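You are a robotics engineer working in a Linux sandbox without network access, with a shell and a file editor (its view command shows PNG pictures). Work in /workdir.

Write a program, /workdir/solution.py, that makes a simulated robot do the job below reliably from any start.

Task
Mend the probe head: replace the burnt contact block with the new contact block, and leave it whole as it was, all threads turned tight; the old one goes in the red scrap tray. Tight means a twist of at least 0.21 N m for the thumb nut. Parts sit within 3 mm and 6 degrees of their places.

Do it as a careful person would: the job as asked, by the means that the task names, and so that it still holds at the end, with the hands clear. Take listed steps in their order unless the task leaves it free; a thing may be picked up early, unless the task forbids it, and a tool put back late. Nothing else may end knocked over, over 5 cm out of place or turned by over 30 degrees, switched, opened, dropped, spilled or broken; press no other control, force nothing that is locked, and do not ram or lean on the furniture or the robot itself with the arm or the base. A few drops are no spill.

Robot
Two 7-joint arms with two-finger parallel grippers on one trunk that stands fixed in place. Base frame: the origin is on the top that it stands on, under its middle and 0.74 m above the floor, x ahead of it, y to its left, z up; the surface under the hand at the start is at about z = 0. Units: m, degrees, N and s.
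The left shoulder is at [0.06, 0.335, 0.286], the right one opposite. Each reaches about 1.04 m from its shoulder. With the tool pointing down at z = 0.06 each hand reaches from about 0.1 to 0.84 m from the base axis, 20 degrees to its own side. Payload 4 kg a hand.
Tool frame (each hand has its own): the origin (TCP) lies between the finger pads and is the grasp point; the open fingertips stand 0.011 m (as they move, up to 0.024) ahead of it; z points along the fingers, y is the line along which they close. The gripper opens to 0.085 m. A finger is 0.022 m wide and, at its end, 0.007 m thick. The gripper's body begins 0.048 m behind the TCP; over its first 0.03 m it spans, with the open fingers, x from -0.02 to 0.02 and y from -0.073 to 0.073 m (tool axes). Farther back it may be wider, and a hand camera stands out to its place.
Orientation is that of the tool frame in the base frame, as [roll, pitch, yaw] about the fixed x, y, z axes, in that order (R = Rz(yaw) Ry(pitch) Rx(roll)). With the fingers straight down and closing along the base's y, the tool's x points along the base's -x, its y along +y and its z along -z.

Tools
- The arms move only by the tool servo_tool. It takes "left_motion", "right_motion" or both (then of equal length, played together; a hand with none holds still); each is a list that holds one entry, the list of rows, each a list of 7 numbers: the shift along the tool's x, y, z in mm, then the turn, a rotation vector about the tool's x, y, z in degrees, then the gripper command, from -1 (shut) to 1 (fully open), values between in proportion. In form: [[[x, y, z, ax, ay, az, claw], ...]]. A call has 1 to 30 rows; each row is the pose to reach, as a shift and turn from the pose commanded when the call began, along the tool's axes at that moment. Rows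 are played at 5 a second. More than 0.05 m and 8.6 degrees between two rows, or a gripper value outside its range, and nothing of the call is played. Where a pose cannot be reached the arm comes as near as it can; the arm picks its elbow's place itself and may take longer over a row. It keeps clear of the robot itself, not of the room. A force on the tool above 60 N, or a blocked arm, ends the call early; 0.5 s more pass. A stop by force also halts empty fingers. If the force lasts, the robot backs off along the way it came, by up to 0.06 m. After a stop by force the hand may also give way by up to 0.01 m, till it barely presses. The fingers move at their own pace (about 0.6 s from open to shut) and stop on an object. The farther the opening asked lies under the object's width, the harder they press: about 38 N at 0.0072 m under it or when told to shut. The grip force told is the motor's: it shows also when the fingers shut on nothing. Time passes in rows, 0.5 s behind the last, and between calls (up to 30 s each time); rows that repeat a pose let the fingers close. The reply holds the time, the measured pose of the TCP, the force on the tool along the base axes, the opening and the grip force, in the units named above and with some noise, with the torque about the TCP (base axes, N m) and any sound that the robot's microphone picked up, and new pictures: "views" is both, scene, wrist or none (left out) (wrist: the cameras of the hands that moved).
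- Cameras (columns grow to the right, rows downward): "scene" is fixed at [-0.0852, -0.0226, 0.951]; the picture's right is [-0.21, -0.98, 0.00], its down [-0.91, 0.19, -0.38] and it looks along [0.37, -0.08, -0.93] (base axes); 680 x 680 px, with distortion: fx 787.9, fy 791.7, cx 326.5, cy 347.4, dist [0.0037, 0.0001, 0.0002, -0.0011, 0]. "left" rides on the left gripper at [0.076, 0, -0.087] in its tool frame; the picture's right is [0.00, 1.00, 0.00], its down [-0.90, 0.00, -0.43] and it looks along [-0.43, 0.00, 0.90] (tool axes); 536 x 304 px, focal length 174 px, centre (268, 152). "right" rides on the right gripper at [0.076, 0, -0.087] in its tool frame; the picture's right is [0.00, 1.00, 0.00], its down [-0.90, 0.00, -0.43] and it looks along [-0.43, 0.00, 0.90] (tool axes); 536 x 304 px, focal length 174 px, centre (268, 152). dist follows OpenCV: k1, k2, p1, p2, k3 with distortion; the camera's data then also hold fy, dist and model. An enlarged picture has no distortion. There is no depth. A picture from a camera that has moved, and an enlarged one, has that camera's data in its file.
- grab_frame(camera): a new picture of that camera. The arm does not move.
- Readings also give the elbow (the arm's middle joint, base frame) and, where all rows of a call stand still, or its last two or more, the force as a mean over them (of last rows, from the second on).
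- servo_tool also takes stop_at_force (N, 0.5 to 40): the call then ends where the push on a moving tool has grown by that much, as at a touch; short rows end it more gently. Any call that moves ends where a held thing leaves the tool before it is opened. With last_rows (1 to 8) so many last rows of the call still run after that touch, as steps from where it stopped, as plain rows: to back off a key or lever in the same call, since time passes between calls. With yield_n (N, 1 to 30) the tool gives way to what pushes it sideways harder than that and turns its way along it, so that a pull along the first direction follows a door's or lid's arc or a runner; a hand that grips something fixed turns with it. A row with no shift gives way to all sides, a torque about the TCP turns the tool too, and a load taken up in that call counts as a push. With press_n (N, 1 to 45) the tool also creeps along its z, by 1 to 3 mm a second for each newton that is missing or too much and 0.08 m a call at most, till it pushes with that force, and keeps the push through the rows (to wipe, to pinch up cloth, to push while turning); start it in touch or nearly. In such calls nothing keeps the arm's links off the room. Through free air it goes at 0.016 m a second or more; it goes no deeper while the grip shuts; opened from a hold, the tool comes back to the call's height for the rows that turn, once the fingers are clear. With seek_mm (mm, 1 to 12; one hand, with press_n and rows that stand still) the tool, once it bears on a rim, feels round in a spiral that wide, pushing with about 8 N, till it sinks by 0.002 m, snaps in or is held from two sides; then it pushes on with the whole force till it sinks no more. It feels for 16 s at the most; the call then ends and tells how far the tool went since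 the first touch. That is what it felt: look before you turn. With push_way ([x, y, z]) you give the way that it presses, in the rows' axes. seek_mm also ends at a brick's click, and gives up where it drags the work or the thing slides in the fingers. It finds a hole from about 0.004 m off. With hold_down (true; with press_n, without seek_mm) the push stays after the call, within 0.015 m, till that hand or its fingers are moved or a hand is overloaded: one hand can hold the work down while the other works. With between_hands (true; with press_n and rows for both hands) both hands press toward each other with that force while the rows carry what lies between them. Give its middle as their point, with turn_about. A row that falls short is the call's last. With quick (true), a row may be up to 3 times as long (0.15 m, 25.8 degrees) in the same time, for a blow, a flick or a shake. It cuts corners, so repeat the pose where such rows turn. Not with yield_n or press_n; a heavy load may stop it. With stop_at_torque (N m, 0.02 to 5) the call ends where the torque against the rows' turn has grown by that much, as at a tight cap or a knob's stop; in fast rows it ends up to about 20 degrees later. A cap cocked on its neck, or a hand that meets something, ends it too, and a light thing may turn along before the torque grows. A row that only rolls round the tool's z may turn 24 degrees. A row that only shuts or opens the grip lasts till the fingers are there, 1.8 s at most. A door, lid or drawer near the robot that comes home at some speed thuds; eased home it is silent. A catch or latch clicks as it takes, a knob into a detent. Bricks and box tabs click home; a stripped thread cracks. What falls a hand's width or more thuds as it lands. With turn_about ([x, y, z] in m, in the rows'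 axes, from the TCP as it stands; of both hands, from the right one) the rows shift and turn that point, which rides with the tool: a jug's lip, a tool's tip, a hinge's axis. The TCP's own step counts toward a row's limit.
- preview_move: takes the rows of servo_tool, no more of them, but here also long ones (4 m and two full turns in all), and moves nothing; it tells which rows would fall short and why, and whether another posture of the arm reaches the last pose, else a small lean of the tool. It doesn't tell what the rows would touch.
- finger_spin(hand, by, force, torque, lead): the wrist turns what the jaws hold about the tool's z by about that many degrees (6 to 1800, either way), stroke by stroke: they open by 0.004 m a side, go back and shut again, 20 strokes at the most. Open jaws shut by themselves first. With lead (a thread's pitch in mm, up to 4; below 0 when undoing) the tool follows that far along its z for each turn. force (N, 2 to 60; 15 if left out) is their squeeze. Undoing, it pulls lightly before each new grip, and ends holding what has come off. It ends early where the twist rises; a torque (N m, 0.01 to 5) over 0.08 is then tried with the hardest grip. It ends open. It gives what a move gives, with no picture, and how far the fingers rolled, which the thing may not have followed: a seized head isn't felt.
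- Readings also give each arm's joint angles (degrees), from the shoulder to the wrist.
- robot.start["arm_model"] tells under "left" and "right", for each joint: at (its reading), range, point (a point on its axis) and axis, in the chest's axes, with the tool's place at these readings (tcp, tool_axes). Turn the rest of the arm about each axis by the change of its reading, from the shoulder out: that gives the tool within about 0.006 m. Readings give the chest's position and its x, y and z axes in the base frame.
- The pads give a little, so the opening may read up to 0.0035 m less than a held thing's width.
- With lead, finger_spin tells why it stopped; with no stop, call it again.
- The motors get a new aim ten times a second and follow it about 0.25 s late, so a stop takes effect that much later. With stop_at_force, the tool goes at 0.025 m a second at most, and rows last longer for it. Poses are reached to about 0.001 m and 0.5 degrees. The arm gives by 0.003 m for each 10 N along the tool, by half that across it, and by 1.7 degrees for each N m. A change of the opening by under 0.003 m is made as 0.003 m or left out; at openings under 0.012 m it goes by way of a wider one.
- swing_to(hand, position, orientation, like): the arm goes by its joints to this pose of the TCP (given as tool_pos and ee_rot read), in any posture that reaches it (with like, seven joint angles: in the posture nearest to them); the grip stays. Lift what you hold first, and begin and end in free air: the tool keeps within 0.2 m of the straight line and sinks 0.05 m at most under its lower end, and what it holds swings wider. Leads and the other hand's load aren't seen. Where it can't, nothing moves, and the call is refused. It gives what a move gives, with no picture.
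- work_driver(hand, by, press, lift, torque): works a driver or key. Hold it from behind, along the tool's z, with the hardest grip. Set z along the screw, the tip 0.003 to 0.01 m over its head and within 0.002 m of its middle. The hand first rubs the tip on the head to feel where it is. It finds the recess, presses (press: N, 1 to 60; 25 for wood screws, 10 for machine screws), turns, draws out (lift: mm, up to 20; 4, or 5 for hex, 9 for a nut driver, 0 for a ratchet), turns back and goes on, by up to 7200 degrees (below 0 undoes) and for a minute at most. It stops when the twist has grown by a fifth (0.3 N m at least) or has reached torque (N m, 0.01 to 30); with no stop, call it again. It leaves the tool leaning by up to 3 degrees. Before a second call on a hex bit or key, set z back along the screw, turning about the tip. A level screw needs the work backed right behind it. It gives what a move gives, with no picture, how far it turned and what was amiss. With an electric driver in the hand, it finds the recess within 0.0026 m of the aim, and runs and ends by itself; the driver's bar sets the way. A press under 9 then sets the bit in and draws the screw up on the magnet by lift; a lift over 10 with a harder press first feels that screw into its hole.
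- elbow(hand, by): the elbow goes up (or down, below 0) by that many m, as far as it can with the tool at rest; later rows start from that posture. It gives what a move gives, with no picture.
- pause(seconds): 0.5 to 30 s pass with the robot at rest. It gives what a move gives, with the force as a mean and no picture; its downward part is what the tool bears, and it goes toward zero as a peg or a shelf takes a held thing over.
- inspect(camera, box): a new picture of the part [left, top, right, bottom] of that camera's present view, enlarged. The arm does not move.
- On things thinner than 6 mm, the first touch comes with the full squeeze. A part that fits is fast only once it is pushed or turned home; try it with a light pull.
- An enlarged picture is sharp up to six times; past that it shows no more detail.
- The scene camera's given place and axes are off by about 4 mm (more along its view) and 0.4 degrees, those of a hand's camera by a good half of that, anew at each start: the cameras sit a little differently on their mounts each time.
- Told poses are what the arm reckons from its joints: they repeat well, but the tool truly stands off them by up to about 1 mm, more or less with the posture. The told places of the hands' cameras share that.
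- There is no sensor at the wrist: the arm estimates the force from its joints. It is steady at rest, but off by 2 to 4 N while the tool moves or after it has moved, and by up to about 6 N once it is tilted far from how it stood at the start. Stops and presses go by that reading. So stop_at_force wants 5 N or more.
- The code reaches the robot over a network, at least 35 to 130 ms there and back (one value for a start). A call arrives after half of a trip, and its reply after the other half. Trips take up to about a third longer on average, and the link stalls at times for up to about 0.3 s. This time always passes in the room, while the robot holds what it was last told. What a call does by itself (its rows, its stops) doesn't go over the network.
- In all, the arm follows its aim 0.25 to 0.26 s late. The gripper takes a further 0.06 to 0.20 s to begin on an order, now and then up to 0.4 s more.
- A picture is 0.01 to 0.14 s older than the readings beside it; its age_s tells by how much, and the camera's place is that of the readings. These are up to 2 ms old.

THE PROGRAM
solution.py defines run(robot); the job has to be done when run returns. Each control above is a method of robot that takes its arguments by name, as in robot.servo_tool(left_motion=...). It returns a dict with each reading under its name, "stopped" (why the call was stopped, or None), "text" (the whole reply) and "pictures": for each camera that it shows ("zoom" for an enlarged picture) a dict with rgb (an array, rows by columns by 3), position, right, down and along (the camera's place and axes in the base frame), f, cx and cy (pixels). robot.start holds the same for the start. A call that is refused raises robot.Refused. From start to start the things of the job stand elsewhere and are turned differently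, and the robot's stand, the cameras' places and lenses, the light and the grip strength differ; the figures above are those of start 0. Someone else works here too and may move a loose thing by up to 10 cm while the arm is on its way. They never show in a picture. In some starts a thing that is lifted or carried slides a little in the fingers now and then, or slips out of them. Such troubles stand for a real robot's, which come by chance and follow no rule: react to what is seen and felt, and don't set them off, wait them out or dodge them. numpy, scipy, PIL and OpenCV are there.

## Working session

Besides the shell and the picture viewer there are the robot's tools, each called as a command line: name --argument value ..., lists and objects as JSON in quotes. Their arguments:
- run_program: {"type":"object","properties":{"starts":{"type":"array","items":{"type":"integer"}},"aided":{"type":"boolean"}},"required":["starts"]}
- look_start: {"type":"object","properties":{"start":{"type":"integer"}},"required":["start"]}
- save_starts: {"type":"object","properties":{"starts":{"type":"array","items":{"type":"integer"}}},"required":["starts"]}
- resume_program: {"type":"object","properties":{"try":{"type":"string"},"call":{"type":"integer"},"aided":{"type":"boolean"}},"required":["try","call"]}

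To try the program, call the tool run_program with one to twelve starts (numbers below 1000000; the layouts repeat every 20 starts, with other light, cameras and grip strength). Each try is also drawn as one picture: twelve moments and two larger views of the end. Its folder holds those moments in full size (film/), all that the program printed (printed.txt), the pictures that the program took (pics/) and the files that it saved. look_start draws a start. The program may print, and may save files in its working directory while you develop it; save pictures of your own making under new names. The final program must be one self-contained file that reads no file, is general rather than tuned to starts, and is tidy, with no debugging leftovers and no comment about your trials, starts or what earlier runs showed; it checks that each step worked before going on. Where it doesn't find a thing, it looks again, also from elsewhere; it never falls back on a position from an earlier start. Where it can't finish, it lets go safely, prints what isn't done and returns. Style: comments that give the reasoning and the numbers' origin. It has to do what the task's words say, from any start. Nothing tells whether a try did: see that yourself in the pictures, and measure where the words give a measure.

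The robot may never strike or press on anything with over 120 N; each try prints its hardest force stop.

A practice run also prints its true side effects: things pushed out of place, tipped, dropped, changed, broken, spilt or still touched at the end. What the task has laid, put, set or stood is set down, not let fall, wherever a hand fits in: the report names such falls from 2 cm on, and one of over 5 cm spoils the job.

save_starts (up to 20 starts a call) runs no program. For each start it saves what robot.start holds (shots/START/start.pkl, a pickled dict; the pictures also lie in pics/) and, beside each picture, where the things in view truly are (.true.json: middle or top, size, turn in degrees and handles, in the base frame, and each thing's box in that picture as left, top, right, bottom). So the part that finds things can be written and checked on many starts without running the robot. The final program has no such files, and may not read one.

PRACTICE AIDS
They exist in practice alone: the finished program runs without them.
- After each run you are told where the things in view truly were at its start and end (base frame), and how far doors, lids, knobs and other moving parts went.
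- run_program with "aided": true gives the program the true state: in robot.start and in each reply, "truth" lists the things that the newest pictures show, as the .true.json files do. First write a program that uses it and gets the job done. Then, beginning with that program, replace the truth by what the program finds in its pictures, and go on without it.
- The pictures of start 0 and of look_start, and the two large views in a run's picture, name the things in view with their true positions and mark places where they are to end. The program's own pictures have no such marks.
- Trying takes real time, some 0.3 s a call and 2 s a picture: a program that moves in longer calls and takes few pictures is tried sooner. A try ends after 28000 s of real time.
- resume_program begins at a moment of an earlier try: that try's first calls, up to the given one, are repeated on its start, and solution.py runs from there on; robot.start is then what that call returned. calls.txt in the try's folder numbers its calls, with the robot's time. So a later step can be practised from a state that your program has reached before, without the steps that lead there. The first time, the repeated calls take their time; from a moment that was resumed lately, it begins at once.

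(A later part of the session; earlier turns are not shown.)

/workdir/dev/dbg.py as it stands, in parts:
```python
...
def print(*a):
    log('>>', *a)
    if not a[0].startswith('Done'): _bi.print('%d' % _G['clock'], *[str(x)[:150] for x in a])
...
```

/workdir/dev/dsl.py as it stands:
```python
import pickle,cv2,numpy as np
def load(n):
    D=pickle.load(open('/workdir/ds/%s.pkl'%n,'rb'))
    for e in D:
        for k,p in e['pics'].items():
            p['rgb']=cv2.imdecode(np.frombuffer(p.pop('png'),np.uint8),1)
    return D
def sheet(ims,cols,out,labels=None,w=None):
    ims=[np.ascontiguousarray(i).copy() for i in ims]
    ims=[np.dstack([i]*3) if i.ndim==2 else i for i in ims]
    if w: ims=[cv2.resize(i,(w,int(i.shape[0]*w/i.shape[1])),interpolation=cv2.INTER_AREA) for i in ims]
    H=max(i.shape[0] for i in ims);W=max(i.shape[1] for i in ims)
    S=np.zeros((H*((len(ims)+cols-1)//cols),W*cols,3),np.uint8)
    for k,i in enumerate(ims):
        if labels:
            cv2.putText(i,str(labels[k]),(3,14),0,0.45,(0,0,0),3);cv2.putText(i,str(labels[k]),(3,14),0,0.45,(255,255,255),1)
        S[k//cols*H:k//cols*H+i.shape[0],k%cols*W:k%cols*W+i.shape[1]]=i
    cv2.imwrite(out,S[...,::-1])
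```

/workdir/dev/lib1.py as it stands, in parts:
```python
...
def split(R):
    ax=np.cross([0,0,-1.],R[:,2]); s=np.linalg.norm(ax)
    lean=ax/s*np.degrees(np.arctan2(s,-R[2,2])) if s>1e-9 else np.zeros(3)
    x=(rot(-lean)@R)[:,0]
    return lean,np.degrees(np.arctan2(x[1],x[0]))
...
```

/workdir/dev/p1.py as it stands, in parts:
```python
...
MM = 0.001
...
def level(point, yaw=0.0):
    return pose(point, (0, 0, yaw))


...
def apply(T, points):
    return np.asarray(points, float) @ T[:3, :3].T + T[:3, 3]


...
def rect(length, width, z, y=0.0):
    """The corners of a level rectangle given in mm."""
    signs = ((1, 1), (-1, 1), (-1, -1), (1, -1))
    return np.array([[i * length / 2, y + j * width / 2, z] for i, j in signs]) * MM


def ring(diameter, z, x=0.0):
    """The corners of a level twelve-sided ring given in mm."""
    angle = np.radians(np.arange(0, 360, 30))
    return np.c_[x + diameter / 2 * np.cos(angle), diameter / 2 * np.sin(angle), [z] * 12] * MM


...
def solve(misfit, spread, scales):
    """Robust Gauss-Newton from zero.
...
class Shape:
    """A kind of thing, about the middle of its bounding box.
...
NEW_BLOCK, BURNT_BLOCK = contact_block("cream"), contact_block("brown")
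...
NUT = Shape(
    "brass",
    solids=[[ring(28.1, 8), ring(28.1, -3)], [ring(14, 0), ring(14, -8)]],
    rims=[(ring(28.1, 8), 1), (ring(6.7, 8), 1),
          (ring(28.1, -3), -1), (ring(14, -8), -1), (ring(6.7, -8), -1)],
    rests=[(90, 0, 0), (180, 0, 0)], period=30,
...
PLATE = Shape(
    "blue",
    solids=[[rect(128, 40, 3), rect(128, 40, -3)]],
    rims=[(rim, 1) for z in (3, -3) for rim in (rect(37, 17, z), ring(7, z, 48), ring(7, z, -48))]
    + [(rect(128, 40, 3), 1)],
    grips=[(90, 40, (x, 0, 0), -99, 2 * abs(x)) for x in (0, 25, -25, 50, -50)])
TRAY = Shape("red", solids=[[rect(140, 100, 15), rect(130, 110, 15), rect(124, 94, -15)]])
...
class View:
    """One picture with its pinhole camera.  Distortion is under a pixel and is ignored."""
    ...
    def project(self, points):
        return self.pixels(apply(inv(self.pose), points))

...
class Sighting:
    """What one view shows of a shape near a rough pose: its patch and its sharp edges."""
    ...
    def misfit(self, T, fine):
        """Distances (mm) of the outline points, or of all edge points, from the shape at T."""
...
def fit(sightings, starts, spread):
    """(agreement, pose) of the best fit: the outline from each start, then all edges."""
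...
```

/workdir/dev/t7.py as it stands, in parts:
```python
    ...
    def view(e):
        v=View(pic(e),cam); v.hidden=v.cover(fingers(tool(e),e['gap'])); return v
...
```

```bash
cd /workdir/runs && rm -rf 01[89]*/pics; L(){ echo "== $1"; awk -v a=$2 -v b=$3 '$1>=a && $1<=b' $1/log.txt | cut -c1-${4:-170}; }; L 019_start0 44 56 330 | tail -9; L 019_start17 565 590; L 019_start17 640 661 300 | head -12; L 019_start7 578 675 | grep -v preview; L 019_start8 620 645; L 019_start2 474 500;  L 019_start15 612 640
```

```text
  48.2 preview 10 left hand would fall short: row 8, 9, 10 (row 8: the arm would meet the robot's body; short by 0.023 m and 25.0 degrees; no clear posture reaches the last pose from here; it does with the tool turned by [-14.0, 27.0, 0.0] degrees about the base axes)
  53.7 servo_tool ["left hand out of reach, approached as far as the arm can: row 21 (row 21: the arm would meet the robot's body; short by 0.007 m and 8.0 degrees)"] [32.8, 32.4]
  54.4 servo_tool ["left hand out of reach, approached as far as the arm can: row 1 (row 1: the arm would meet the robot's body; short by 0.008 m and 8.0 degrees)"] [32.8, 32.4]
  54.4 >>   the left hand fell short
  54.4 preview 12 left hand would fall short: row 12 (row 12: the arm would meet the other arm; short by 0.054 m and 0.0 degrees; no clear posture reaches the last pose from here; it does with the tool turned by [-24.0, 18.0, 0.0] degrees about the base axes)
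  54.4 preview 6 left hand would fall short: row 6 (row 6: the arm would meet the robot's body; short by 0.074 m and 0.0 degrees; no clear posture reaches the last pose from here)
  54.4 preview 10 left hand would fall short: row 9, 10 (row 9: the arm would meet the other arm; short by 0.006 m and 3.0 degrees; no clear posture reaches the last pose from here; it does with the tool turned by [-15.0, -1.0, 0.0] degrees about the base axes)
  54.4 preview 8 left hand would fall short: row 2, 3, 4, 5, 6, 7, 8 (row 2: the arm would meet the robot's body; short by 0.006 m and 8.0 degrees; no clear posture reaches the last pose from here; it does with the tool turned by [-14.0, 27.0, 0.0] degrees about the base axes)
  55.8 servo_tool ["left hand out of reach, approached as far as the arm can: row 2 (row 2: the arm would meet the robot's body; short by 0.006 m and 8.0 degrees)"] [32.8, 32.4]
== 019_start17
 566.8 fit2 new conta 0.80 [ 570.3 -108.5   22.6] y28.0 t2.0 ERR [ 0.3 -0.5 -0.4] y0.0 t0
 566.8 fit2 new conta 0.60 [ 570.3 -110.6    4.7] y29.1 t94.6 ERR [  0.3  -2.6 -18.3] y1.1 t0
 566.8 fit2 new conta 0.60 [ 565.9 -101.5    2.1] y-151.5 t136.4 ERR [ -4.1   6.5 -20.9] y0.5 t0
 566.8 fit2 new conta 0.51 [ 576.3 -108.7   11.2] y42.9 t63.7 ERR [  6.3  -0.7 -11.8] y14.9 t0
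 566.8 fit2 new conta 0.53 [ 566.1 -110.1   11.9] y32.3 t134.8 ERR [ -3.9  -2.1 -11.1] y4.3 t0
 566.8 fit2 new conta 0.68 [ 570.1 -107.9    1.5] y-152.1 t179.3 ERR [  0.1   0.1 -21.5] y-0.1 t0
 566.8 PICK new block w 0.016 tilt 0 sq True [ 570.3 -108.5   45.1] y28.0 t180.0 twist 69 gap 0.034 hold [ 0.  -0.  22.5] y-0.0 t180.0
 574.7 elbow ['left hand out of reach, approached as far as the arm can: row 1'] [23.4, -24.9]
 574.7 still new block False
 574.7 >>   the new block has been moved
 582.0 fit2 new conta 0.73 [ 600.9 -112.    23.7] y28.6 t2.6 ERR [0.9 0.  0.7] y0.6 t0
 582.0 fit2 new conta 0.59 [ 602.8 -113.9    8. ] y28.9 t91.5 ERR [  2.8  -1.9 -15. ] y0.9 t0
 582.0 fit2 new conta 0.57 [ 602.2 -113.4   10.7] y28.9 t98.4 ERR [  2.2  -1.4 -12.3] y0.9 t0
 582.0 fit2 new conta 0.42 [ 602.7 -107.3   27.4] y31.5 t89.0 ERR [2.7 4.7 4.4] y3.5 t0
 582.0 fit2 new conta 0.56 [ 604.2 -110.1   11.9] y-157.9 t136.6 ERR [  4.2   1.9 -11.1] y-5.9 t0
 582.0 fit2 new conta 0.65 [ 599.9 -111.1    2.1] y28.7 t175.2 ERR [ -0.1   0.9 -20.9] y0.7 t0
 582.0 PICK new block w 0.016 tilt 15 sq False [ 601.8 -111.5   47.1] y28.6 t165.0 twist 68 gap 0.034 hold [-7.   0.  22.3] y-0.0 t165.0
== 019_start17
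 645.1 fit2 new conta 0.82 [365.4 -50.9  41.9] y-9.7 t0.7 ERR [0.4 0.1 0.9] y0.3 t0
 645.1 fit2 new conta 0.58 [364.6 -54.4  24.7] y-10.0 t85.9 ERR [ -0.4  -3.4 -16.3] y-0.0 t0
 645.1 fit2 new conta 0.57 [366.1 -44.4  24. ] y170.2 t140.2 ERR [  1.1   6.6 -17. ] y0.2 t0
 645.1 fit2 new conta 0.52 [372.  -52.1  33.9] y-18.2 t63.4 ERR [ 7.  -1.1 -7.1] y-8.2 t0
 645.1 fit2 new conta 0.48 [361.9 -53.7  35.5] y-1.6 t123.6 ERR [-3.1 -2.7 -5.5] y8.4 t0
 645.1 fit2 new conta 0.67 [364.7 -50.4  21. ] y-9.6 t177.2 ERR [ -0.3   0.6 -20. ] y0.4 t0
 645.1 >> Done: fit the new block
 652.0 fit2 clamp pla 0.76 [ 409.  -174.8    3.4] y-55.6 t12.9 ERR [ 0.  -0.8  0.4] y0.4 t0
 652.0 >>   the left hand cannot get at the clamp plate
 657.1 servo_tool ['left hand out of reach, approached as far as the arm can: row 9 (row 9: joint 6 at its end (1 is at the shoulder); short by 0.027 m and 2.0 degrees)'] [9.1, -23.8]
 660.9 >> Stopped: the left hand fell short.  Not done: fit the clamp plate; screw on the first thumb nut; screw on the second thumb nut; turn both nuts tight; check the result.
== 019_start7
 584.3 fit2 clamp pla 0.82 [115.3 120.1   5.1] y83.6 t14.3 ERR [ 0.3 -0.9  2.1] y-0.4 t0
 584.3 >>   the right hand cannot get at the clamp plate
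 594.4 parked right [ 579.9 -259.3  450.9] y8.2 t179.6 [8.4, 34.1, 1.8, 32.2, -0.6, 113.6, 1.0]
 604.2 elbow ['left hand out of reach, approached as far as the arm can: row 1'] [-31.2, 1.8]
 607.0 elbow ['left hand out of reach, approached as far as the arm can: row 1'] [-44.7, 1.8]
 607.0 fit2 clamp pla 0.80 [116.4 120.7  -0.2] y83.8 t1.5 ERR [ 1.4 -0.3 -3.2] y-0.2 t0
 607.0 >>   the left hand cannot get at the clamp plate
 619.3 elbow ['left hand out of reach, approached as far as the arm can: row 1'] [38.5, 1.8]
 619.3 parked left [219.5 600.1 449.6] y58.6 t179.9 [-21.2, -0.6, 38.5, 80.8, 0.3, 99.7, 1.1]
 630.5 fit2 clamp pla 0.83 [114.6 120.1   4.7] y83.7 t5.6 ERR [-0.4 -0.9  1.7] y-0.3 t0
 630.5 PICK clamp plate w 0.04 tilt 0 sq True [116.2 119.1  24.5] y83.7 t174.4 twist 0 gap 0.058 hold [ 0.  -0.  19.8] y-0.0 t180.0
 634.0 still clamp plate True
 641.4 >>   the jaws missed the clamp plate
 647.7 fit2 clamp pla 0.79 [105.5 122.2   8.9] y83.1 t6.4 ERR [ 0.5 -0.8  5.9] y0.1 t0
 647.7 PICK clamp plate w 0.04 tilt 0 sq True [105.5 120.   30.1] y83.1 t173.6 twist -1 gap 0.058 hold [ 0.  -0.  19.8] y-0.0 t180.0
 651.3 still clamp plate True
 657.6 >>   the jaws missed the clamp plate
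 663.8 fit2 clamp pla 0.81 [ 91.9 125.    2.9] y78.3 t0.2 ERR [-0.1 -1.  -0.1] y0.3 t0
 663.8 PICK clamp plate w 0.04 tilt 0 sq True [ 91.9 125.   22.8] y78.3 t180.0 twist -8 gap 0.058 hold [ 0.  -0.  19.8] y-0.0 t180.0
 667.9 still clamp plate True
 673.6 closed 0.0401 F 36.9 [-0.1 -0.  -0.3] fz 0.5
== 019_start8
 620.5 fit2 clamp pla 0.71 [447.6  75.5  41.1] y-166.6 t4.8 ERR [0.6 0.5 2.1] y0.4 t0
 620.5 PICK clamp plate w 0.04 tilt 0 sq True [446.9  77.   60.8] y13.4 t175.2 twist 46 gap 0.058 hold [ 0.   0.  19.8] y180.0 t180.0
 625.2 still clamp plate True
 631.0 >>   the jaws missed the clamp plate
 638.0 fit2 clamp pla 0.73 [447.9  76.1  40. ] y-166.5 t3.7 ERR [-0.1  1.1  1. ] y0.5 t0
 638.0 >> Done: fit the clamp plate
 642.9 fit2 thumb nut 0.74 [384.8 155.2   8.6] y23.7 t0.9 ERR [-0.2  1.2  0.6] y-0.3 t0
 642.9 fit2 thumb nut 0.54 [383.8 158.8  10.6] y4.9 t72.6 ERR [-1.2  4.8  2.6] y10.9 t0
 642.9 fit2 thumb nut 0.71 [384.8 155.1  13.7] y-6.7 t179.4 ERR [-0.2  1.1  5.7] y-0.7 t0
 642.9 PICK first thumb nut w 0.027 tilt 0 sq True [384.8 155.2  25.5] y-36.3 t180.0 twist -7 gap 0.045 hold [ 0.  -0.  17.5] y-60.0 t180.0
== 019_start2
 475.5 fit2 clamp pla 0.71 [275.9 143.1  40.3] y105.1 t4.4 ERR [-0.1  0.1  1.3] y0.1 t0
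 475.5 PICK clamp plate w 0.04 tilt 0 sq True [274.5 142.4  60.1] y105.1 t175.6 twist 38 gap 0.058 hold [ 0.  -0.  19.8] y-0.0 t180.0
 480.3 still clamp plate True
 487.1 >>   the jaws missed the clamp plate
 494.5 fit2 clamp pla 0.70 [275.7 143.7  39.9] y105.1 t3.5 ERR [-0.3  0.7  0.9] y0.1 t0
 494.5 PICK clamp plate w 0.04 tilt 0 sq True [275.7 143.7  59.7] y105.1 t180.0 twist 39 gap 0.058 hold [ 0.  -0.  19.8] y-0.0 t180.0
 498.9 still clamp plate True
== 019_start15
 614.4 fit2 thumb nut 0.83 [185.8  50.6   8.7] y20.4 t0.6 ERR [ 0.8 -0.4  0.7] y-0.6 t0
 614.4 fit2 thumb nut 0.67 [188.1  52.8  15. ] y-63.6 t126.6 ERR [3.1 1.8 7. ] y5.4 t0
 614.4 fit2 thumb nut 0.83 [185.7  50.8  13.8] y-39.6 t178.6 ERR [ 0.7 -0.2  5.8] y-0.6 t0
 614.4 PICK first thumb nut w 0.027 tilt 0 sq True [185.8  50.6  25.5] y35.4 t180.0 twist -36 gap 0.045 hold [ 0.   0.  17.5] y15.0 t180.0
 619.3 still first thumb nut True
 625.5 >>   the jaws missed the first thumb nut
 634.7 fit2 thumb nut 0.83 [137.2 136.8   8. ] y136.3 t0.5 ERR [ 1.2 -0.2  0. ] y-0.7 t0
 634.7 fit2 thumb nut 0.66 [138.7 139.3  13.9] y-35.6 t121.0 ERR [2.7 2.3 5.9] y7.4 t0
 634.7 fit2 thumb nut 0.79 [137.3 137.2  13.5] y136.7 t178.7 ERR [1.3 0.2 5.5] y-0.3 t0
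 634.7 PICK first thumb nut w 0.027 tilt 0 sq True [137.2 136.8  25.5] y76.3 t180.0 twist -4 gap 0.045 hold [ 0.  -0.  17.5] y-60.0 t180.0
 638.9 still first thumb nut True
```

```bash
cd /workdir/runs && L(){ echo "== $1"; awk -v a=$2 -v b=$3 '$1>=a && $1<=b' $1/log.txt | cut -c1-${4:-150}; }; L 019_start16 452 500; L 019_start2 876 960 | grep -v stroke | head -30; for d in 019*; do echo $d $(grep closed $d/log.txt | head -1 | awk '{print $5}') $(grep TOUCH $d/log.txt | sed 's/.*TOUCH \(...\).*\[ *[-0-9.]* *[-0-9.]* *\([-0-9.]*\) *\] fz.*hold \[ *\([-0-9.]*\) *\([-0-9.]*\) *\([-0-9.]*\) *\].* t\(.*\)/\1:\2(\3,\5,\6)/'); done; grep -h "crack\|thud\|click\|sound" 019*/log.txt | cut -c1-150 | head
```

```text
== 019_start16
 452.9 fit2 thumb nut 0.84 [355.5 269.8   8.7] y129.0 t0.9 ERR [-0.5 -0.2  0.7] y0.0 t0
 452.9 fit2 thumb nut 0.60 [353.2 271.9  10.7] y46.9 t66.0 ERR [-2.8  1.9  2.7] y7.9 t0
 452.9 fit2 thumb nut 0.78 [355.5 269.8  13.7] y39.0 t179.3 ERR [-0.5 -0.2  5.7] y-0.0 t0
 452.9 >> Done: take off the second thumb nut
 458.2 fit2 clamp pla 0.74 [436.8 182.3  40.1] y33.7 t3.6 ERR [-0.2  0.3  1.1] y-0.3 t0
 458.2 PICK clamp plate w 0.04 tilt 0 sq True [436.8 182.3  59.9] y33.7 t180.0 twist 55 gap 0.058 hold [ 0.  -0.  19.8] y-0.0 t180.0
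 462.8 still clamp plate True
 466.6 closed 0.04 F 36.6 [0.5 0.  0.3] fz 0.7
 468.1 servo_tool ['stopped in row 6 (left hand): the held thing left the tool; the commanded pose is now the measured one'] [27.7, 25.6]
 468.1 >>   stopped in row 6 (left hand): the held thing left the tool; the commanded pose is now the measured one
 476.0 fit2 clamp pla 0.74 [436.6 181.9  39.7] y33.7 t3.1 ERR [-0.4 -0.1  0.7] y-0.3 t0
 476.0 PICK clamp plate w 0.04 tilt 0 sq True [436.6 181.9  59.5] y33.7 t180.0 twist 55 gap 0.058 hold [ 0.  -0.  19.8] y-0.0 t180.0
 480.4 still clamp plate True
 484.7 closed 0.04 F 36.5 [ 0.  -0.3 -0.5] fz 1.2
 488.3 servo_tool ['stopped in row 5 (left hand): the held thing left the tool; the commanded pose is now the measured one'] [31.5, 25.6]
 488.3 >>   stopped in row 5 (left hand): the held thing left the tool; the commanded pose is now the measured one
 496.4 fit2 clamp pla 0.82 [384.8 223.5   9.5] y32.7 t18.2 ERR [-0.2  0.5  0.5] y-0.3 t17
 496.4 PICK clamp plate w 0.04 tilt 0 sq True [402.3 242.   29.3] y32.7 t161.8 twist 47 gap 0.048 hold [-25.    0.   19.8] y-0.0 t180.0
== 019_start2
 878.1 fit2 thumb nut 0.84 [234.7   4.9   8.4] y69.7 t1.8 ERR [-0.3 -0.1  0.4] y0.7 t0
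 878.1 fit2 thumb nut 0.64 [235.    7.3  13.7] y-0.2 t123.6 ERR [-0.   2.3  5.7] y-9.2 t0
 878.1 fit2 thumb nut 0.81 [234.6   4.7  13.3] y-80.4 t178.7 ERR [-0.4 -0.3  5.3] y0.6 t0
 878.1 PICK second thumb nut w 0.027 tilt 0 sq True [234.7   4.9  25.5] y69.7 t180.0 twist 6 gap 0.045 hold [ 0.  -0.  17.5] y-0.0 t180.0
 882.5 still second thumb nut True
 887.8 closed 0.0256 F 44.6 [ 0.   0.1 -0.3] fz -0.9
 890.2 servo_tool ['stopped in row 10 (right hand): the held thing left the tool; the commanded pose is now the measured one'] [46.7, 20.5]
 890.2 >>   stopped in row 10 (right hand): the held thing left the tool; the commanded pose is now the measured one
 897.6 fit2 thumb nut 0.75 [270.8  27.3   3.2] y104.8 t1.6 ERR [-1.2  0.3 -4.8] y0.8 t180
 897.6 fit2 thumb nut 0.62 [270.1  25.7   4.8] y147.6 t46.7 ERR [-1.9 -1.3 -3.2] y13.6 t180
 897.6 fit2 thumb nut 0.88 [270.8  27.1   8. ] y44.8 t179.2 ERR [-1.2  0.1 -0. ] y0.8 t180
 897.6 PICK second thumb nut w 0.027 tilt -30 sq False [274.   14.8  19.8] y106.1 t119.6 twist 46 gap 0.045 hold [-3.8 -0.  16.8] y73.9 t60.0
 909.3 elbow ['right hand out of reach, approached as far as the arm can: row 1'] [46.7, -44.6]
 909.3 still second thumb nut True
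 914.9 closed 0.0281 F 45.4 [-1.2 -0.1  2.1] fz 3.9
 917.5 preview 11 right hand would fall short: row 10, 11 (row 10: joint 6, 7 at its end (1 is at the shoulder); short by 0.002 m and 3.0 degrees; ano
 926.5 elbow ['right hand out of reach, approached as far as the arm can: row 1'] [46.7, -4.0]
 932.5 servo_tool ["stopped in row 12 (right hand): the force on the tool changed by as much as was asked; the commanded pose now lies on the row's li
 932.5 TOUCH second thumb nut [ 0.  -0.7 -0.1] fz -0.2 hold [-3.8 -0.  16.8] y73.9 t60.0
 942.5 fit2 thumb nut 0.42 [147.2  26.3  11.3] y-63.9 t7.6 ERR [-5.8  1.3 -1.7] y10.1 t90
 942.5 fit2 thumb nut 0.74 [152.4  24.4  13.3] y-104.1 t90.2 ERR [-0.6 -0.6  0.3] y-0.1 t90
 942.5 fit2 thumb nut 0.46 [148.1  26.   14. ] y-7.2 t166.0 ERR [-4.9  1.   1. ] y6.8 t90
 942.5 PICK second thumb nut w 0.027 tilt 60 sq False [136.3  29.5  26.6] y168.7 t149.5 twist 88 gap 0.045 hold [-8.2 -0.  19.3] y-90.0 t120.0
 949.5 still second thumb nut True
 954.7 closed 0.026 F 44.7 [-0.8  0.6  1. ] fz 3.6
019_start0
019_start11 43.6 fir:0.2(0.,18.,180.0) sec:0.7(0.,18.,180.0) cla:0.4(0.,19.8,180.0) bur:-0.7(0.,22.5,180.0) new:2.(0.4,20.5,178.6) cla:2.2(0.3,18.5,178.4) fir:0.3(-0.2,17.3,179.5) sec:-0.3(0.3,17.3,179.5)
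019_start13 39.4 fir:0.9(0.,18.,180.0) sec:0.9(0.,18.,180.0) cla:1.3(0.,19.8,180.0) bur:1.1(0.,22.5,180.0) new:1.7(-0.1,21.,179.0) cla:1.2(-0.7,18.2,179.0) fir:0.1(0.5,16.8,179.7) sec:0.3(-0.1,16.5,179.8)
019_start15 34.7 fir:1.1(0.,18.,180.0) sec:0.5(0.,18.,180.0) cla:0.3(0.,19.8,180.0) bur:0.3(0.,22.5,180.0) new:1.5(0.2,20.7,179.0) cla:0.6(0.3,19.4,179.6) fir:0.1(0.8,16.8,179.6) sec:2.1(-0.6,16.8,179.7) sec:2.7(-0.3,16.3,178.9) sec:-0.(-0.3,16.4,178.8)
019_start16 36.4 fir:0.6(0.,18.,180.0) sec:0.2(0.,18.,180.0) cla:2.4(-25.,19.8,180.0) bur:1.7(0.,22.5,180.0) new:1.2(0.1,21.6,179.0) cla:4.4(0.5,18.3,178.9) fir:0.1(-0.2,17.6,179.3) sec:-0.6(-0.5,17.3,179.6)
019_start17 43.5 fir:-0.3(0.,18.,180.0) sec:0.5(0.,18.,180.0) cla:0.2(0.,19.8,180.0) bur:1.4(0.,22.5,180.0) new:0.8(-7.,22.3,165.0) new:1.7(-0.1,21.2,178.5)
019_start2 45 fir:0.3(0.,18.,180.0) sec:0.1(0.,18.,180.0) cla:0.9(0.,19.8,180.0) bur:2.6(0.,22.5,180.0) new:2.4(0.7,20.6,177.4) new:0.8(0.7,21.7,179.2) cla:0.9(-0.5,19.4,179.0) cla:0.2(-0.3,21.1,175.1) cla:-0.3(-0.5,22.,176.2) fir:0.3(0.,16.7,179.5) sec:-0.1(-3.8,16.8,60.0) sec:1.6(-8.2,19.3,120.0) sec:0.2(1.2,17.1,179.8)
019_start4 41.7 fir:1.4(0.,18.,180.0) sec:0.1(0.,18.,180.0) cla:0.2(0.,19.8,180.0) bur:0.7(0.,22.5,180.0) new:1.5(0.3,25.2,178.9) cla:0.8(-0.2,19.7,178.9) fir:-0.1(0.1,17.,179.6) sec:-0.2(0.,17.2,179.7)
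019_start6 36.9 fir:-0.1(0.,18.,180.0) sec:-0.4(0.,18.,180.0) cla:0.4(0.,19.8,180.0) bur:1.4(0.,22.5,180.0) new:1.7(0.1,20.5,178.4) cla:0.3(-0.3,19.1,179.6) fir:-0.1(-0.2,16.6,179.7) sec:-0.3(0.9,17.6,179.7)
019_start7 36.4 fir:0.1(0.,18.,180.0) sec:0.8(0.,18.,180.0) cla:0.7(0.,19.8,180.0) bur:1.4(0.,22.5,180.0) new:2.6(0.2,20.1,178.5) new:1.4(0.1,20.8,178.7) cla:0.3(0.5,19.4,179.5) fir:-0.4(0.5,16.9,179.7) sec:-0.6(0.6,17.2,179.8)
019_start8 33.8 fir:0.7(0.,18.,180.0) sec:0.6(0.,18.,180.0) cla:1.1(0.,19.8,180.0) bur:1.4(0.,22.5,180.0) new:1.7(0.3,20.7,179.1) cla:1.8(-0.1,18.4,178.9) fir:0.2(0.3,17.1,179.7) sec:0.3(0.2,17.5,179.8)
019_start9 40.9 fir:0.3(0.,18.,180.0) sec:0.2(0.,18.,180.0) cla:0.3(0.,19.8,180.0) bur:1.2(0.,22.5,180.0) new:1.6(0.2,21.1,178.6) cla:0.9(0.4,19.5,179.4) fir:0.4(0.,17.1,179.8) sec:0.4(0.2,16.5,179.7)
```

```bash
cd /workdir/dev && cat > fl.py <<'E'
import glob,pickle,types
from p1 import *
from dsl import sheet
np.set_printoptions(precision=2,suppress=True,linewidth=200)
SH={'thumb nut':NUT,'clamp plate':PLATE,'new contact block':NEW_BLOCK,'burnt contact block':BURNT_BLOCK,'red scrap tray':TRAY}
def fits(pat,name,multi):
    for f in sorted(glob.glob('/workdir/runs/%s/fits.pkl'%pat)):
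        seen=set()
        for e in pickle.load(open(f,'rb')):
            if e['name']==name and (len(e['views'])>1)==multi and e['clock'] not in seen and e['truth']:
                seen.add(e['clock']); e['run']=f.split('/')[-2]; yield e
def views(e):
    out=[]
    for v in e['views']:
        P=v['pose']; rgb=cv2.imdecode(np.frombuffer(v['png'],np.uint8),1)
        V=View(dict(rgb=rgb,right=P[:3,0],down=P[:3,1],along=P[:3,2],position=P[:3,3],f=v['focal'][0],fy=v['focal'][1],cx=v['centre'][0]+.5,cy=v['centre'][1]+.5),types.SimpleNamespace(error=np.eye(4),cast=e['cast']))
        V.hidden=np.unpackbits(v['hidden'])[:rgb.shape[0]*rgb.shape[1]].reshape(rgb.shape[:2])>0; out.append(V)
    return out
def sight(e,shape=None): return [Sighting(V,shape or SH[e['name']],v['rough'],v['slack']) for V,v in zip(views(e),e['views'])]
def draw(s,T,k=3,half=(110,100)):
    c=np.int32(s.view.project(T[:3,3])); o=np.clip(c-half,0,s.view.size-2*np.array(half))
    im=cv2.resize(s.view.rgb[o[1]:o[1]+2*half[1],o[0]:o[0]+2*half[0]],None,fx=k,fy=k,interpolation=cv2.INTER_CUBIC)
    f=lambda p:(p-o+.5)*k-.5
    eye=(inv(T)@s.view.pose)[2,3]
    for S in s.shape.solids+[r for r,side in s.shape.rims if (eye-r[0,2])*side>0]: cv2.polylines(im,[cv2.convexHull(np.int32(f(s.view.project(apply(T,S)))*16))],True,(255,0,255),1,cv2.LINE_AA,4)
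    for p,m in zip(s.edges,s.misfit(T,True)): cv2.circle(im,tuple(map(int,np.round(f(p)))),1,(0,255,0) if abs(m)<.4 else (255,0,0),-1)
    return im
E
python - <<'E'
from fl import *
ims=[];lab=[]
for e in list(fits('019_start15','thumb nut',True))[2:5]+list(fits('019_start8','thumb nut',True))[3:4]:
    S=sight(e); T=level(e['truth']['centre'],e['truth']['yaw']); q,T=fit(S,[T],(10,10,10,10,10,20))
    ims+=[draw(s,T,2.6,(90,80)) for s in S]; lab+=['%.2f'%q]*2
for e in list(fits('019_start2','clamp plate',True))[:1]+list(fits('019_start7','clamp plate',True))[1:2]:
    S=sight(e); T=level(e['truth']['centre'],e['truth']['yaw']); q,T=fit(S,[T],(10,10,10,.01,.01,20))
    ims+=[draw(s,T,2.6,(90,130)) for s in S]; lab+=['%.2f'%q]*2
sheet(ims,4,'/tmp/a.png',lab)
E
```

```text
(no output)
```

View /tmp/a.png

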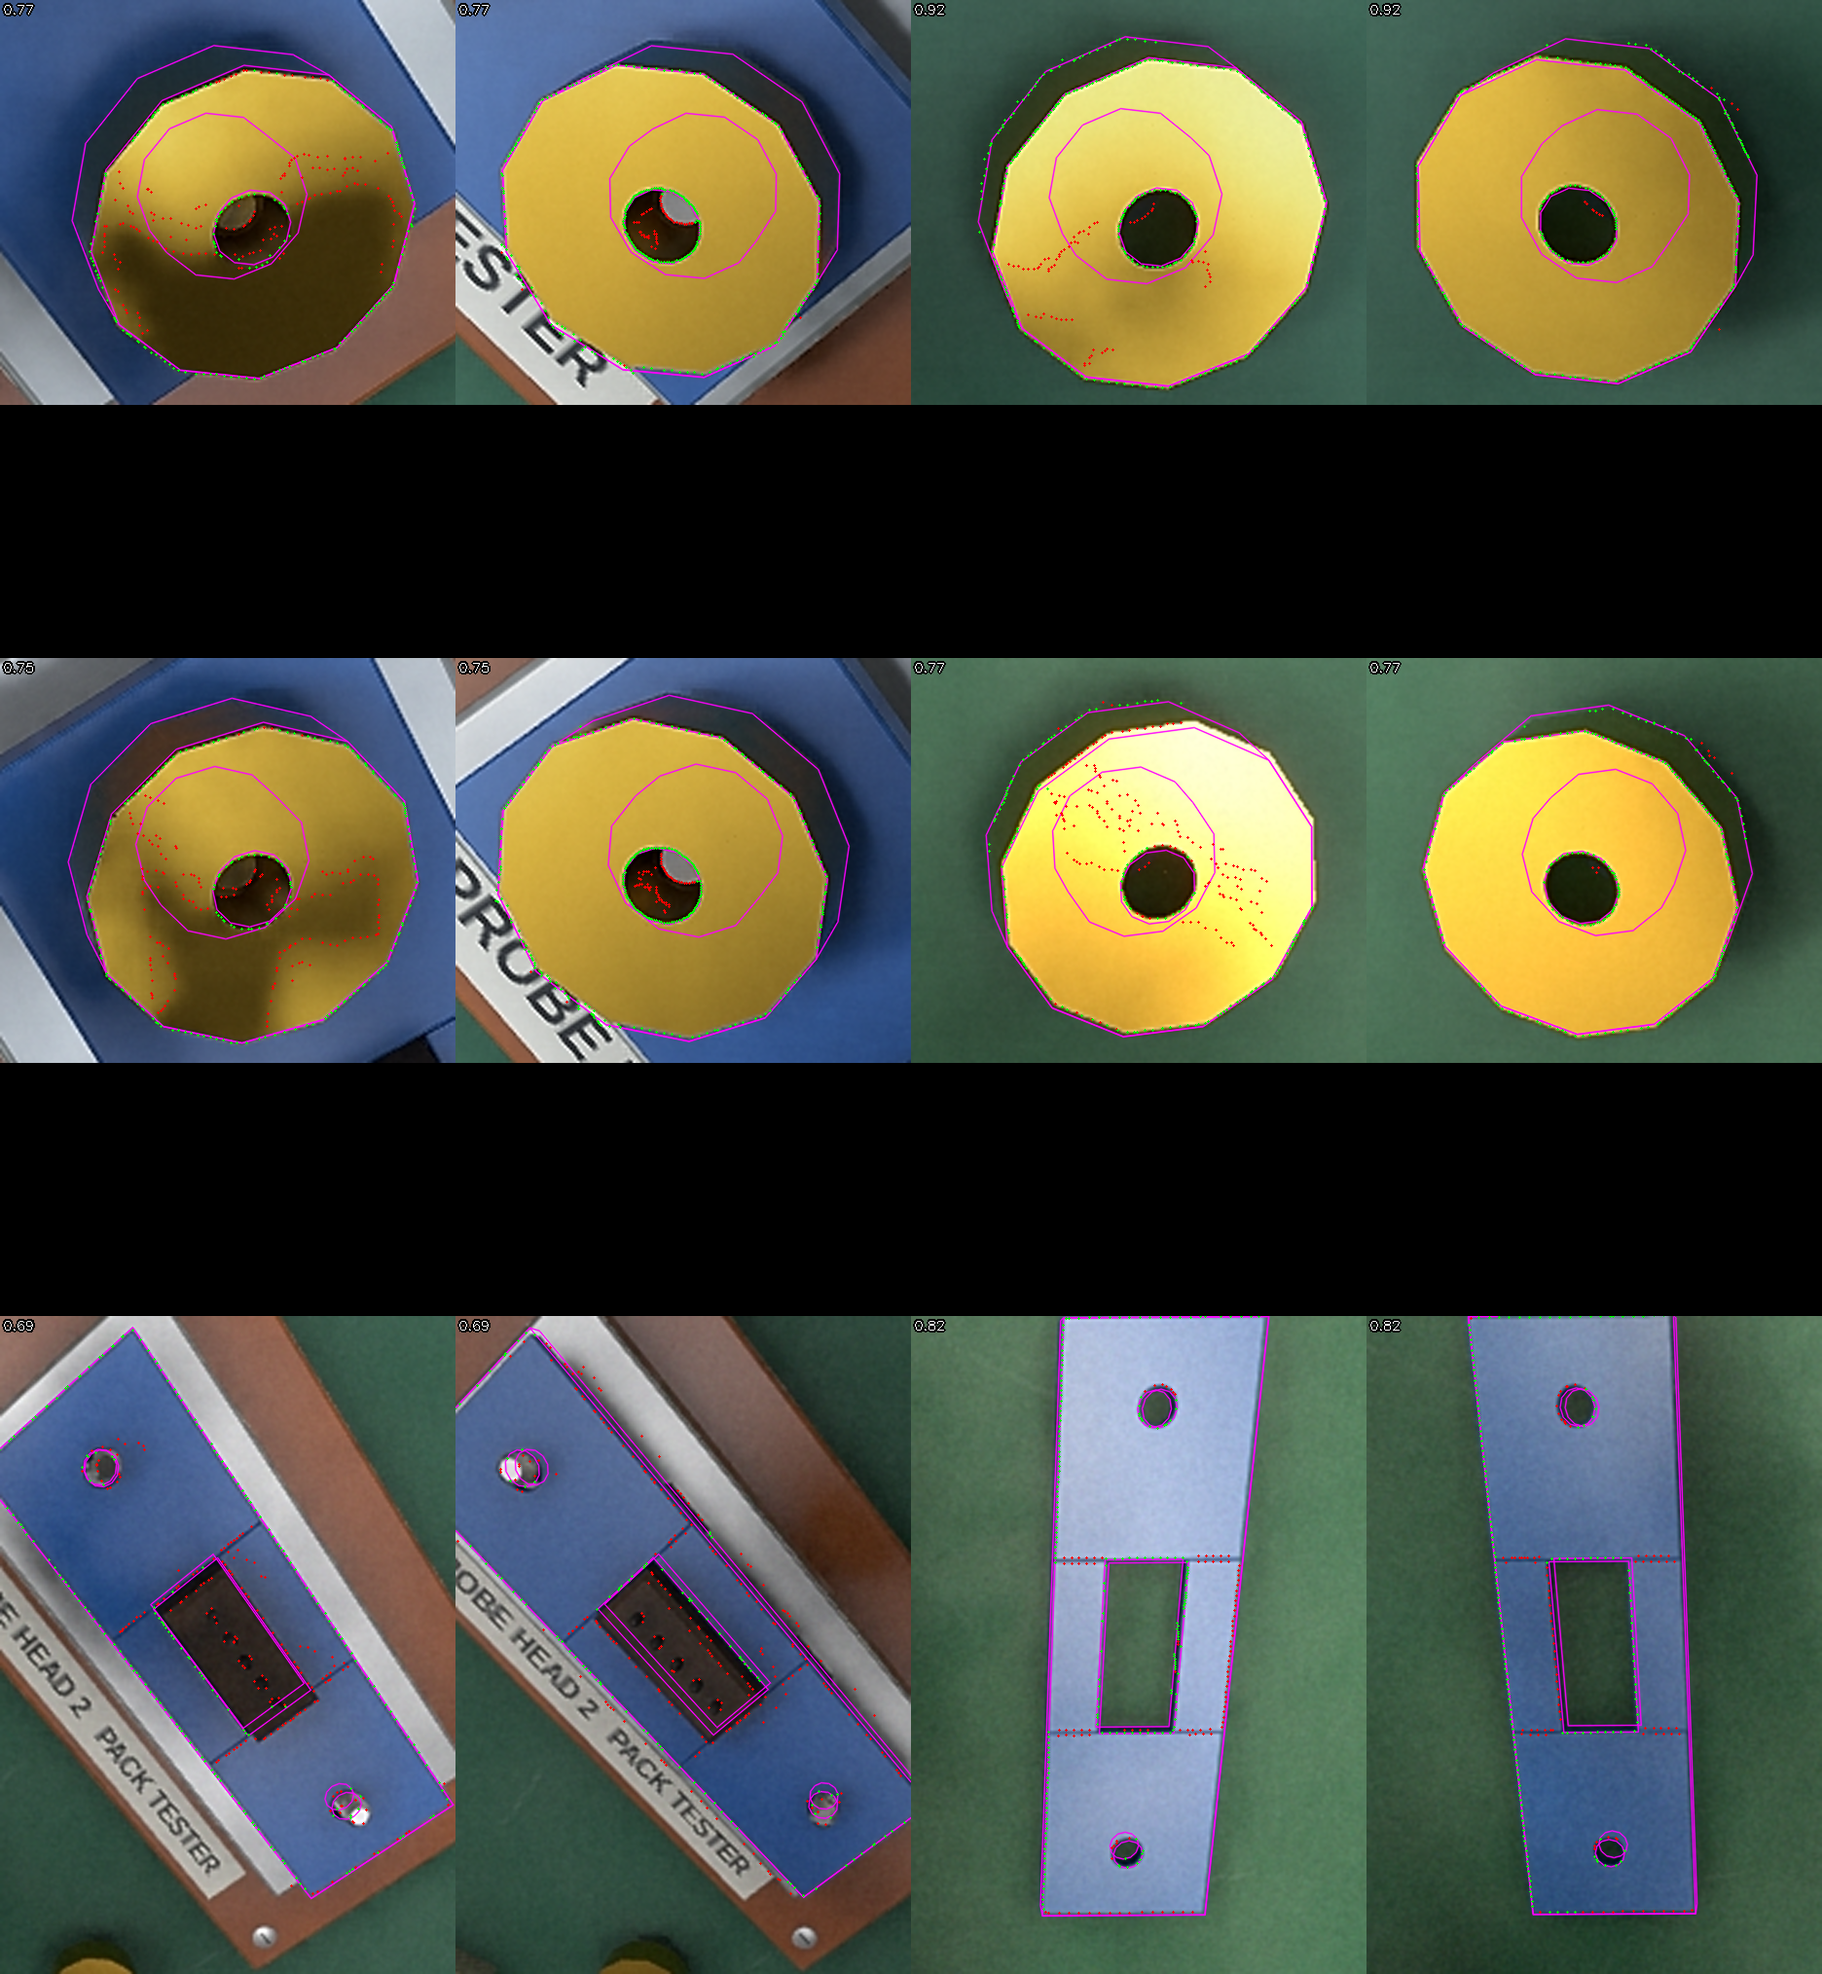

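```bash
cd /workdir/dev && cat > t8.py <<'E'
from fl import *
import sys
def rounded(l,w,r,z):
    a=np.radians(np.arange(0,91,22.5)); q=np.c_[l/2-r+r*np.cos(a),w/2-r+r*np.sin(a),[z]*5]*MM
    return np.vstack([q*[i,j,1] for i in (1,-1) for j in (1,-1)])
def plate(p): return Shape('blue',[[rect(p[0],p[1],2.5),rect(p[0],p[1],-2.5),rect(p[0]-1,p[1]-1,3),rect(p[0]-1,p[1]-1,-3)]],[(r,1) for z in (3,-3) for r in (rect(p[2],p[3],z),ring(p[4],z,48),ring(p[4],z,-48))]+[(rect(p[5],p[6],3),1)])
def tray(p): return Shape('red',[[rounded(p[0],p[1],p[2],15),rounded(p[3],p[4],p[2],-15)]],[(rounded(p[5],p[6],p[7],15),1)])
def block(p): return Shape('cream',[[rect(p[0],p[1],-16.5),rect(p[0],p[1],p[2])],[rect(p[3],p[4],-10),rect(p[3],p[4],10),rect(p[5],p[6],p[7])]],[(rect(p[0],p[1],p[2]),1),(rect(p[3],p[4],-4.5),1),(rect(p[3],p[4],10),1),(rect(p[5],p[6],p[7]),1)])
for name,mk,p0,zs in (('clamp plate',plate,[128,40,37,17,7,127.5,39.5],(3,39)),('red scrap tray',tray,[140,110,12,128,98,133,103,9],(15,)),('new contact block',block,[48,28,-4.5,36,16,33,13,11.5],(16.5,22.5,41))):
    P=[]
    for e in list(fits('01[89]*',name,True))[:16]:
        t=e['truth']
        if t['tilt']: continue
        T=level([*t['centre'][:2],min(zs,key=lambda z:abs(z-t['centre'][2]/MM))*MM],t['yaw']); S=sight(e)
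        def f(x):
            sh=mk(p0+x[6:]); r=[]
            for s,y in zip(S,(x[:3],x[3:6])): s.shape=sh; r.append(s.misfit(T@level([y[0]*MM,y[1]*MM,0],y[2]),True))
            return np.hstack(r)
        x=solve(f,[10]*6+[1]*len(p0),(1.5,0.7,0.3)); P.append([*(p0+x[6:]),np.mean(abs(f(x))<.4)])
    print(name,len(P),np.median(P,0),np.std(P,0))
E
python t8.py
```

```text
clamp plate 13 [128.12  40.14  37.    17.51   7.51 127.21  39.37   0.59] [0.45 0.84 0.44 0.43 0.26 0.31 0.79 0.14]
red scrap tray 16 [138.76 108.81  11.31 128.    98.   134.55 104.72   8.63   0.53] [0.27 0.33 0.36 0.   0.   0.22 0.3  0.14 0.05]
new contact block 16 [48.14 28.08 -4.6  36.15 16.13 33.08 13.06 11.39  0.76] [0.1  0.08 0.15 0.14 0.06 0.07 0.03 0.1  0.05]
```

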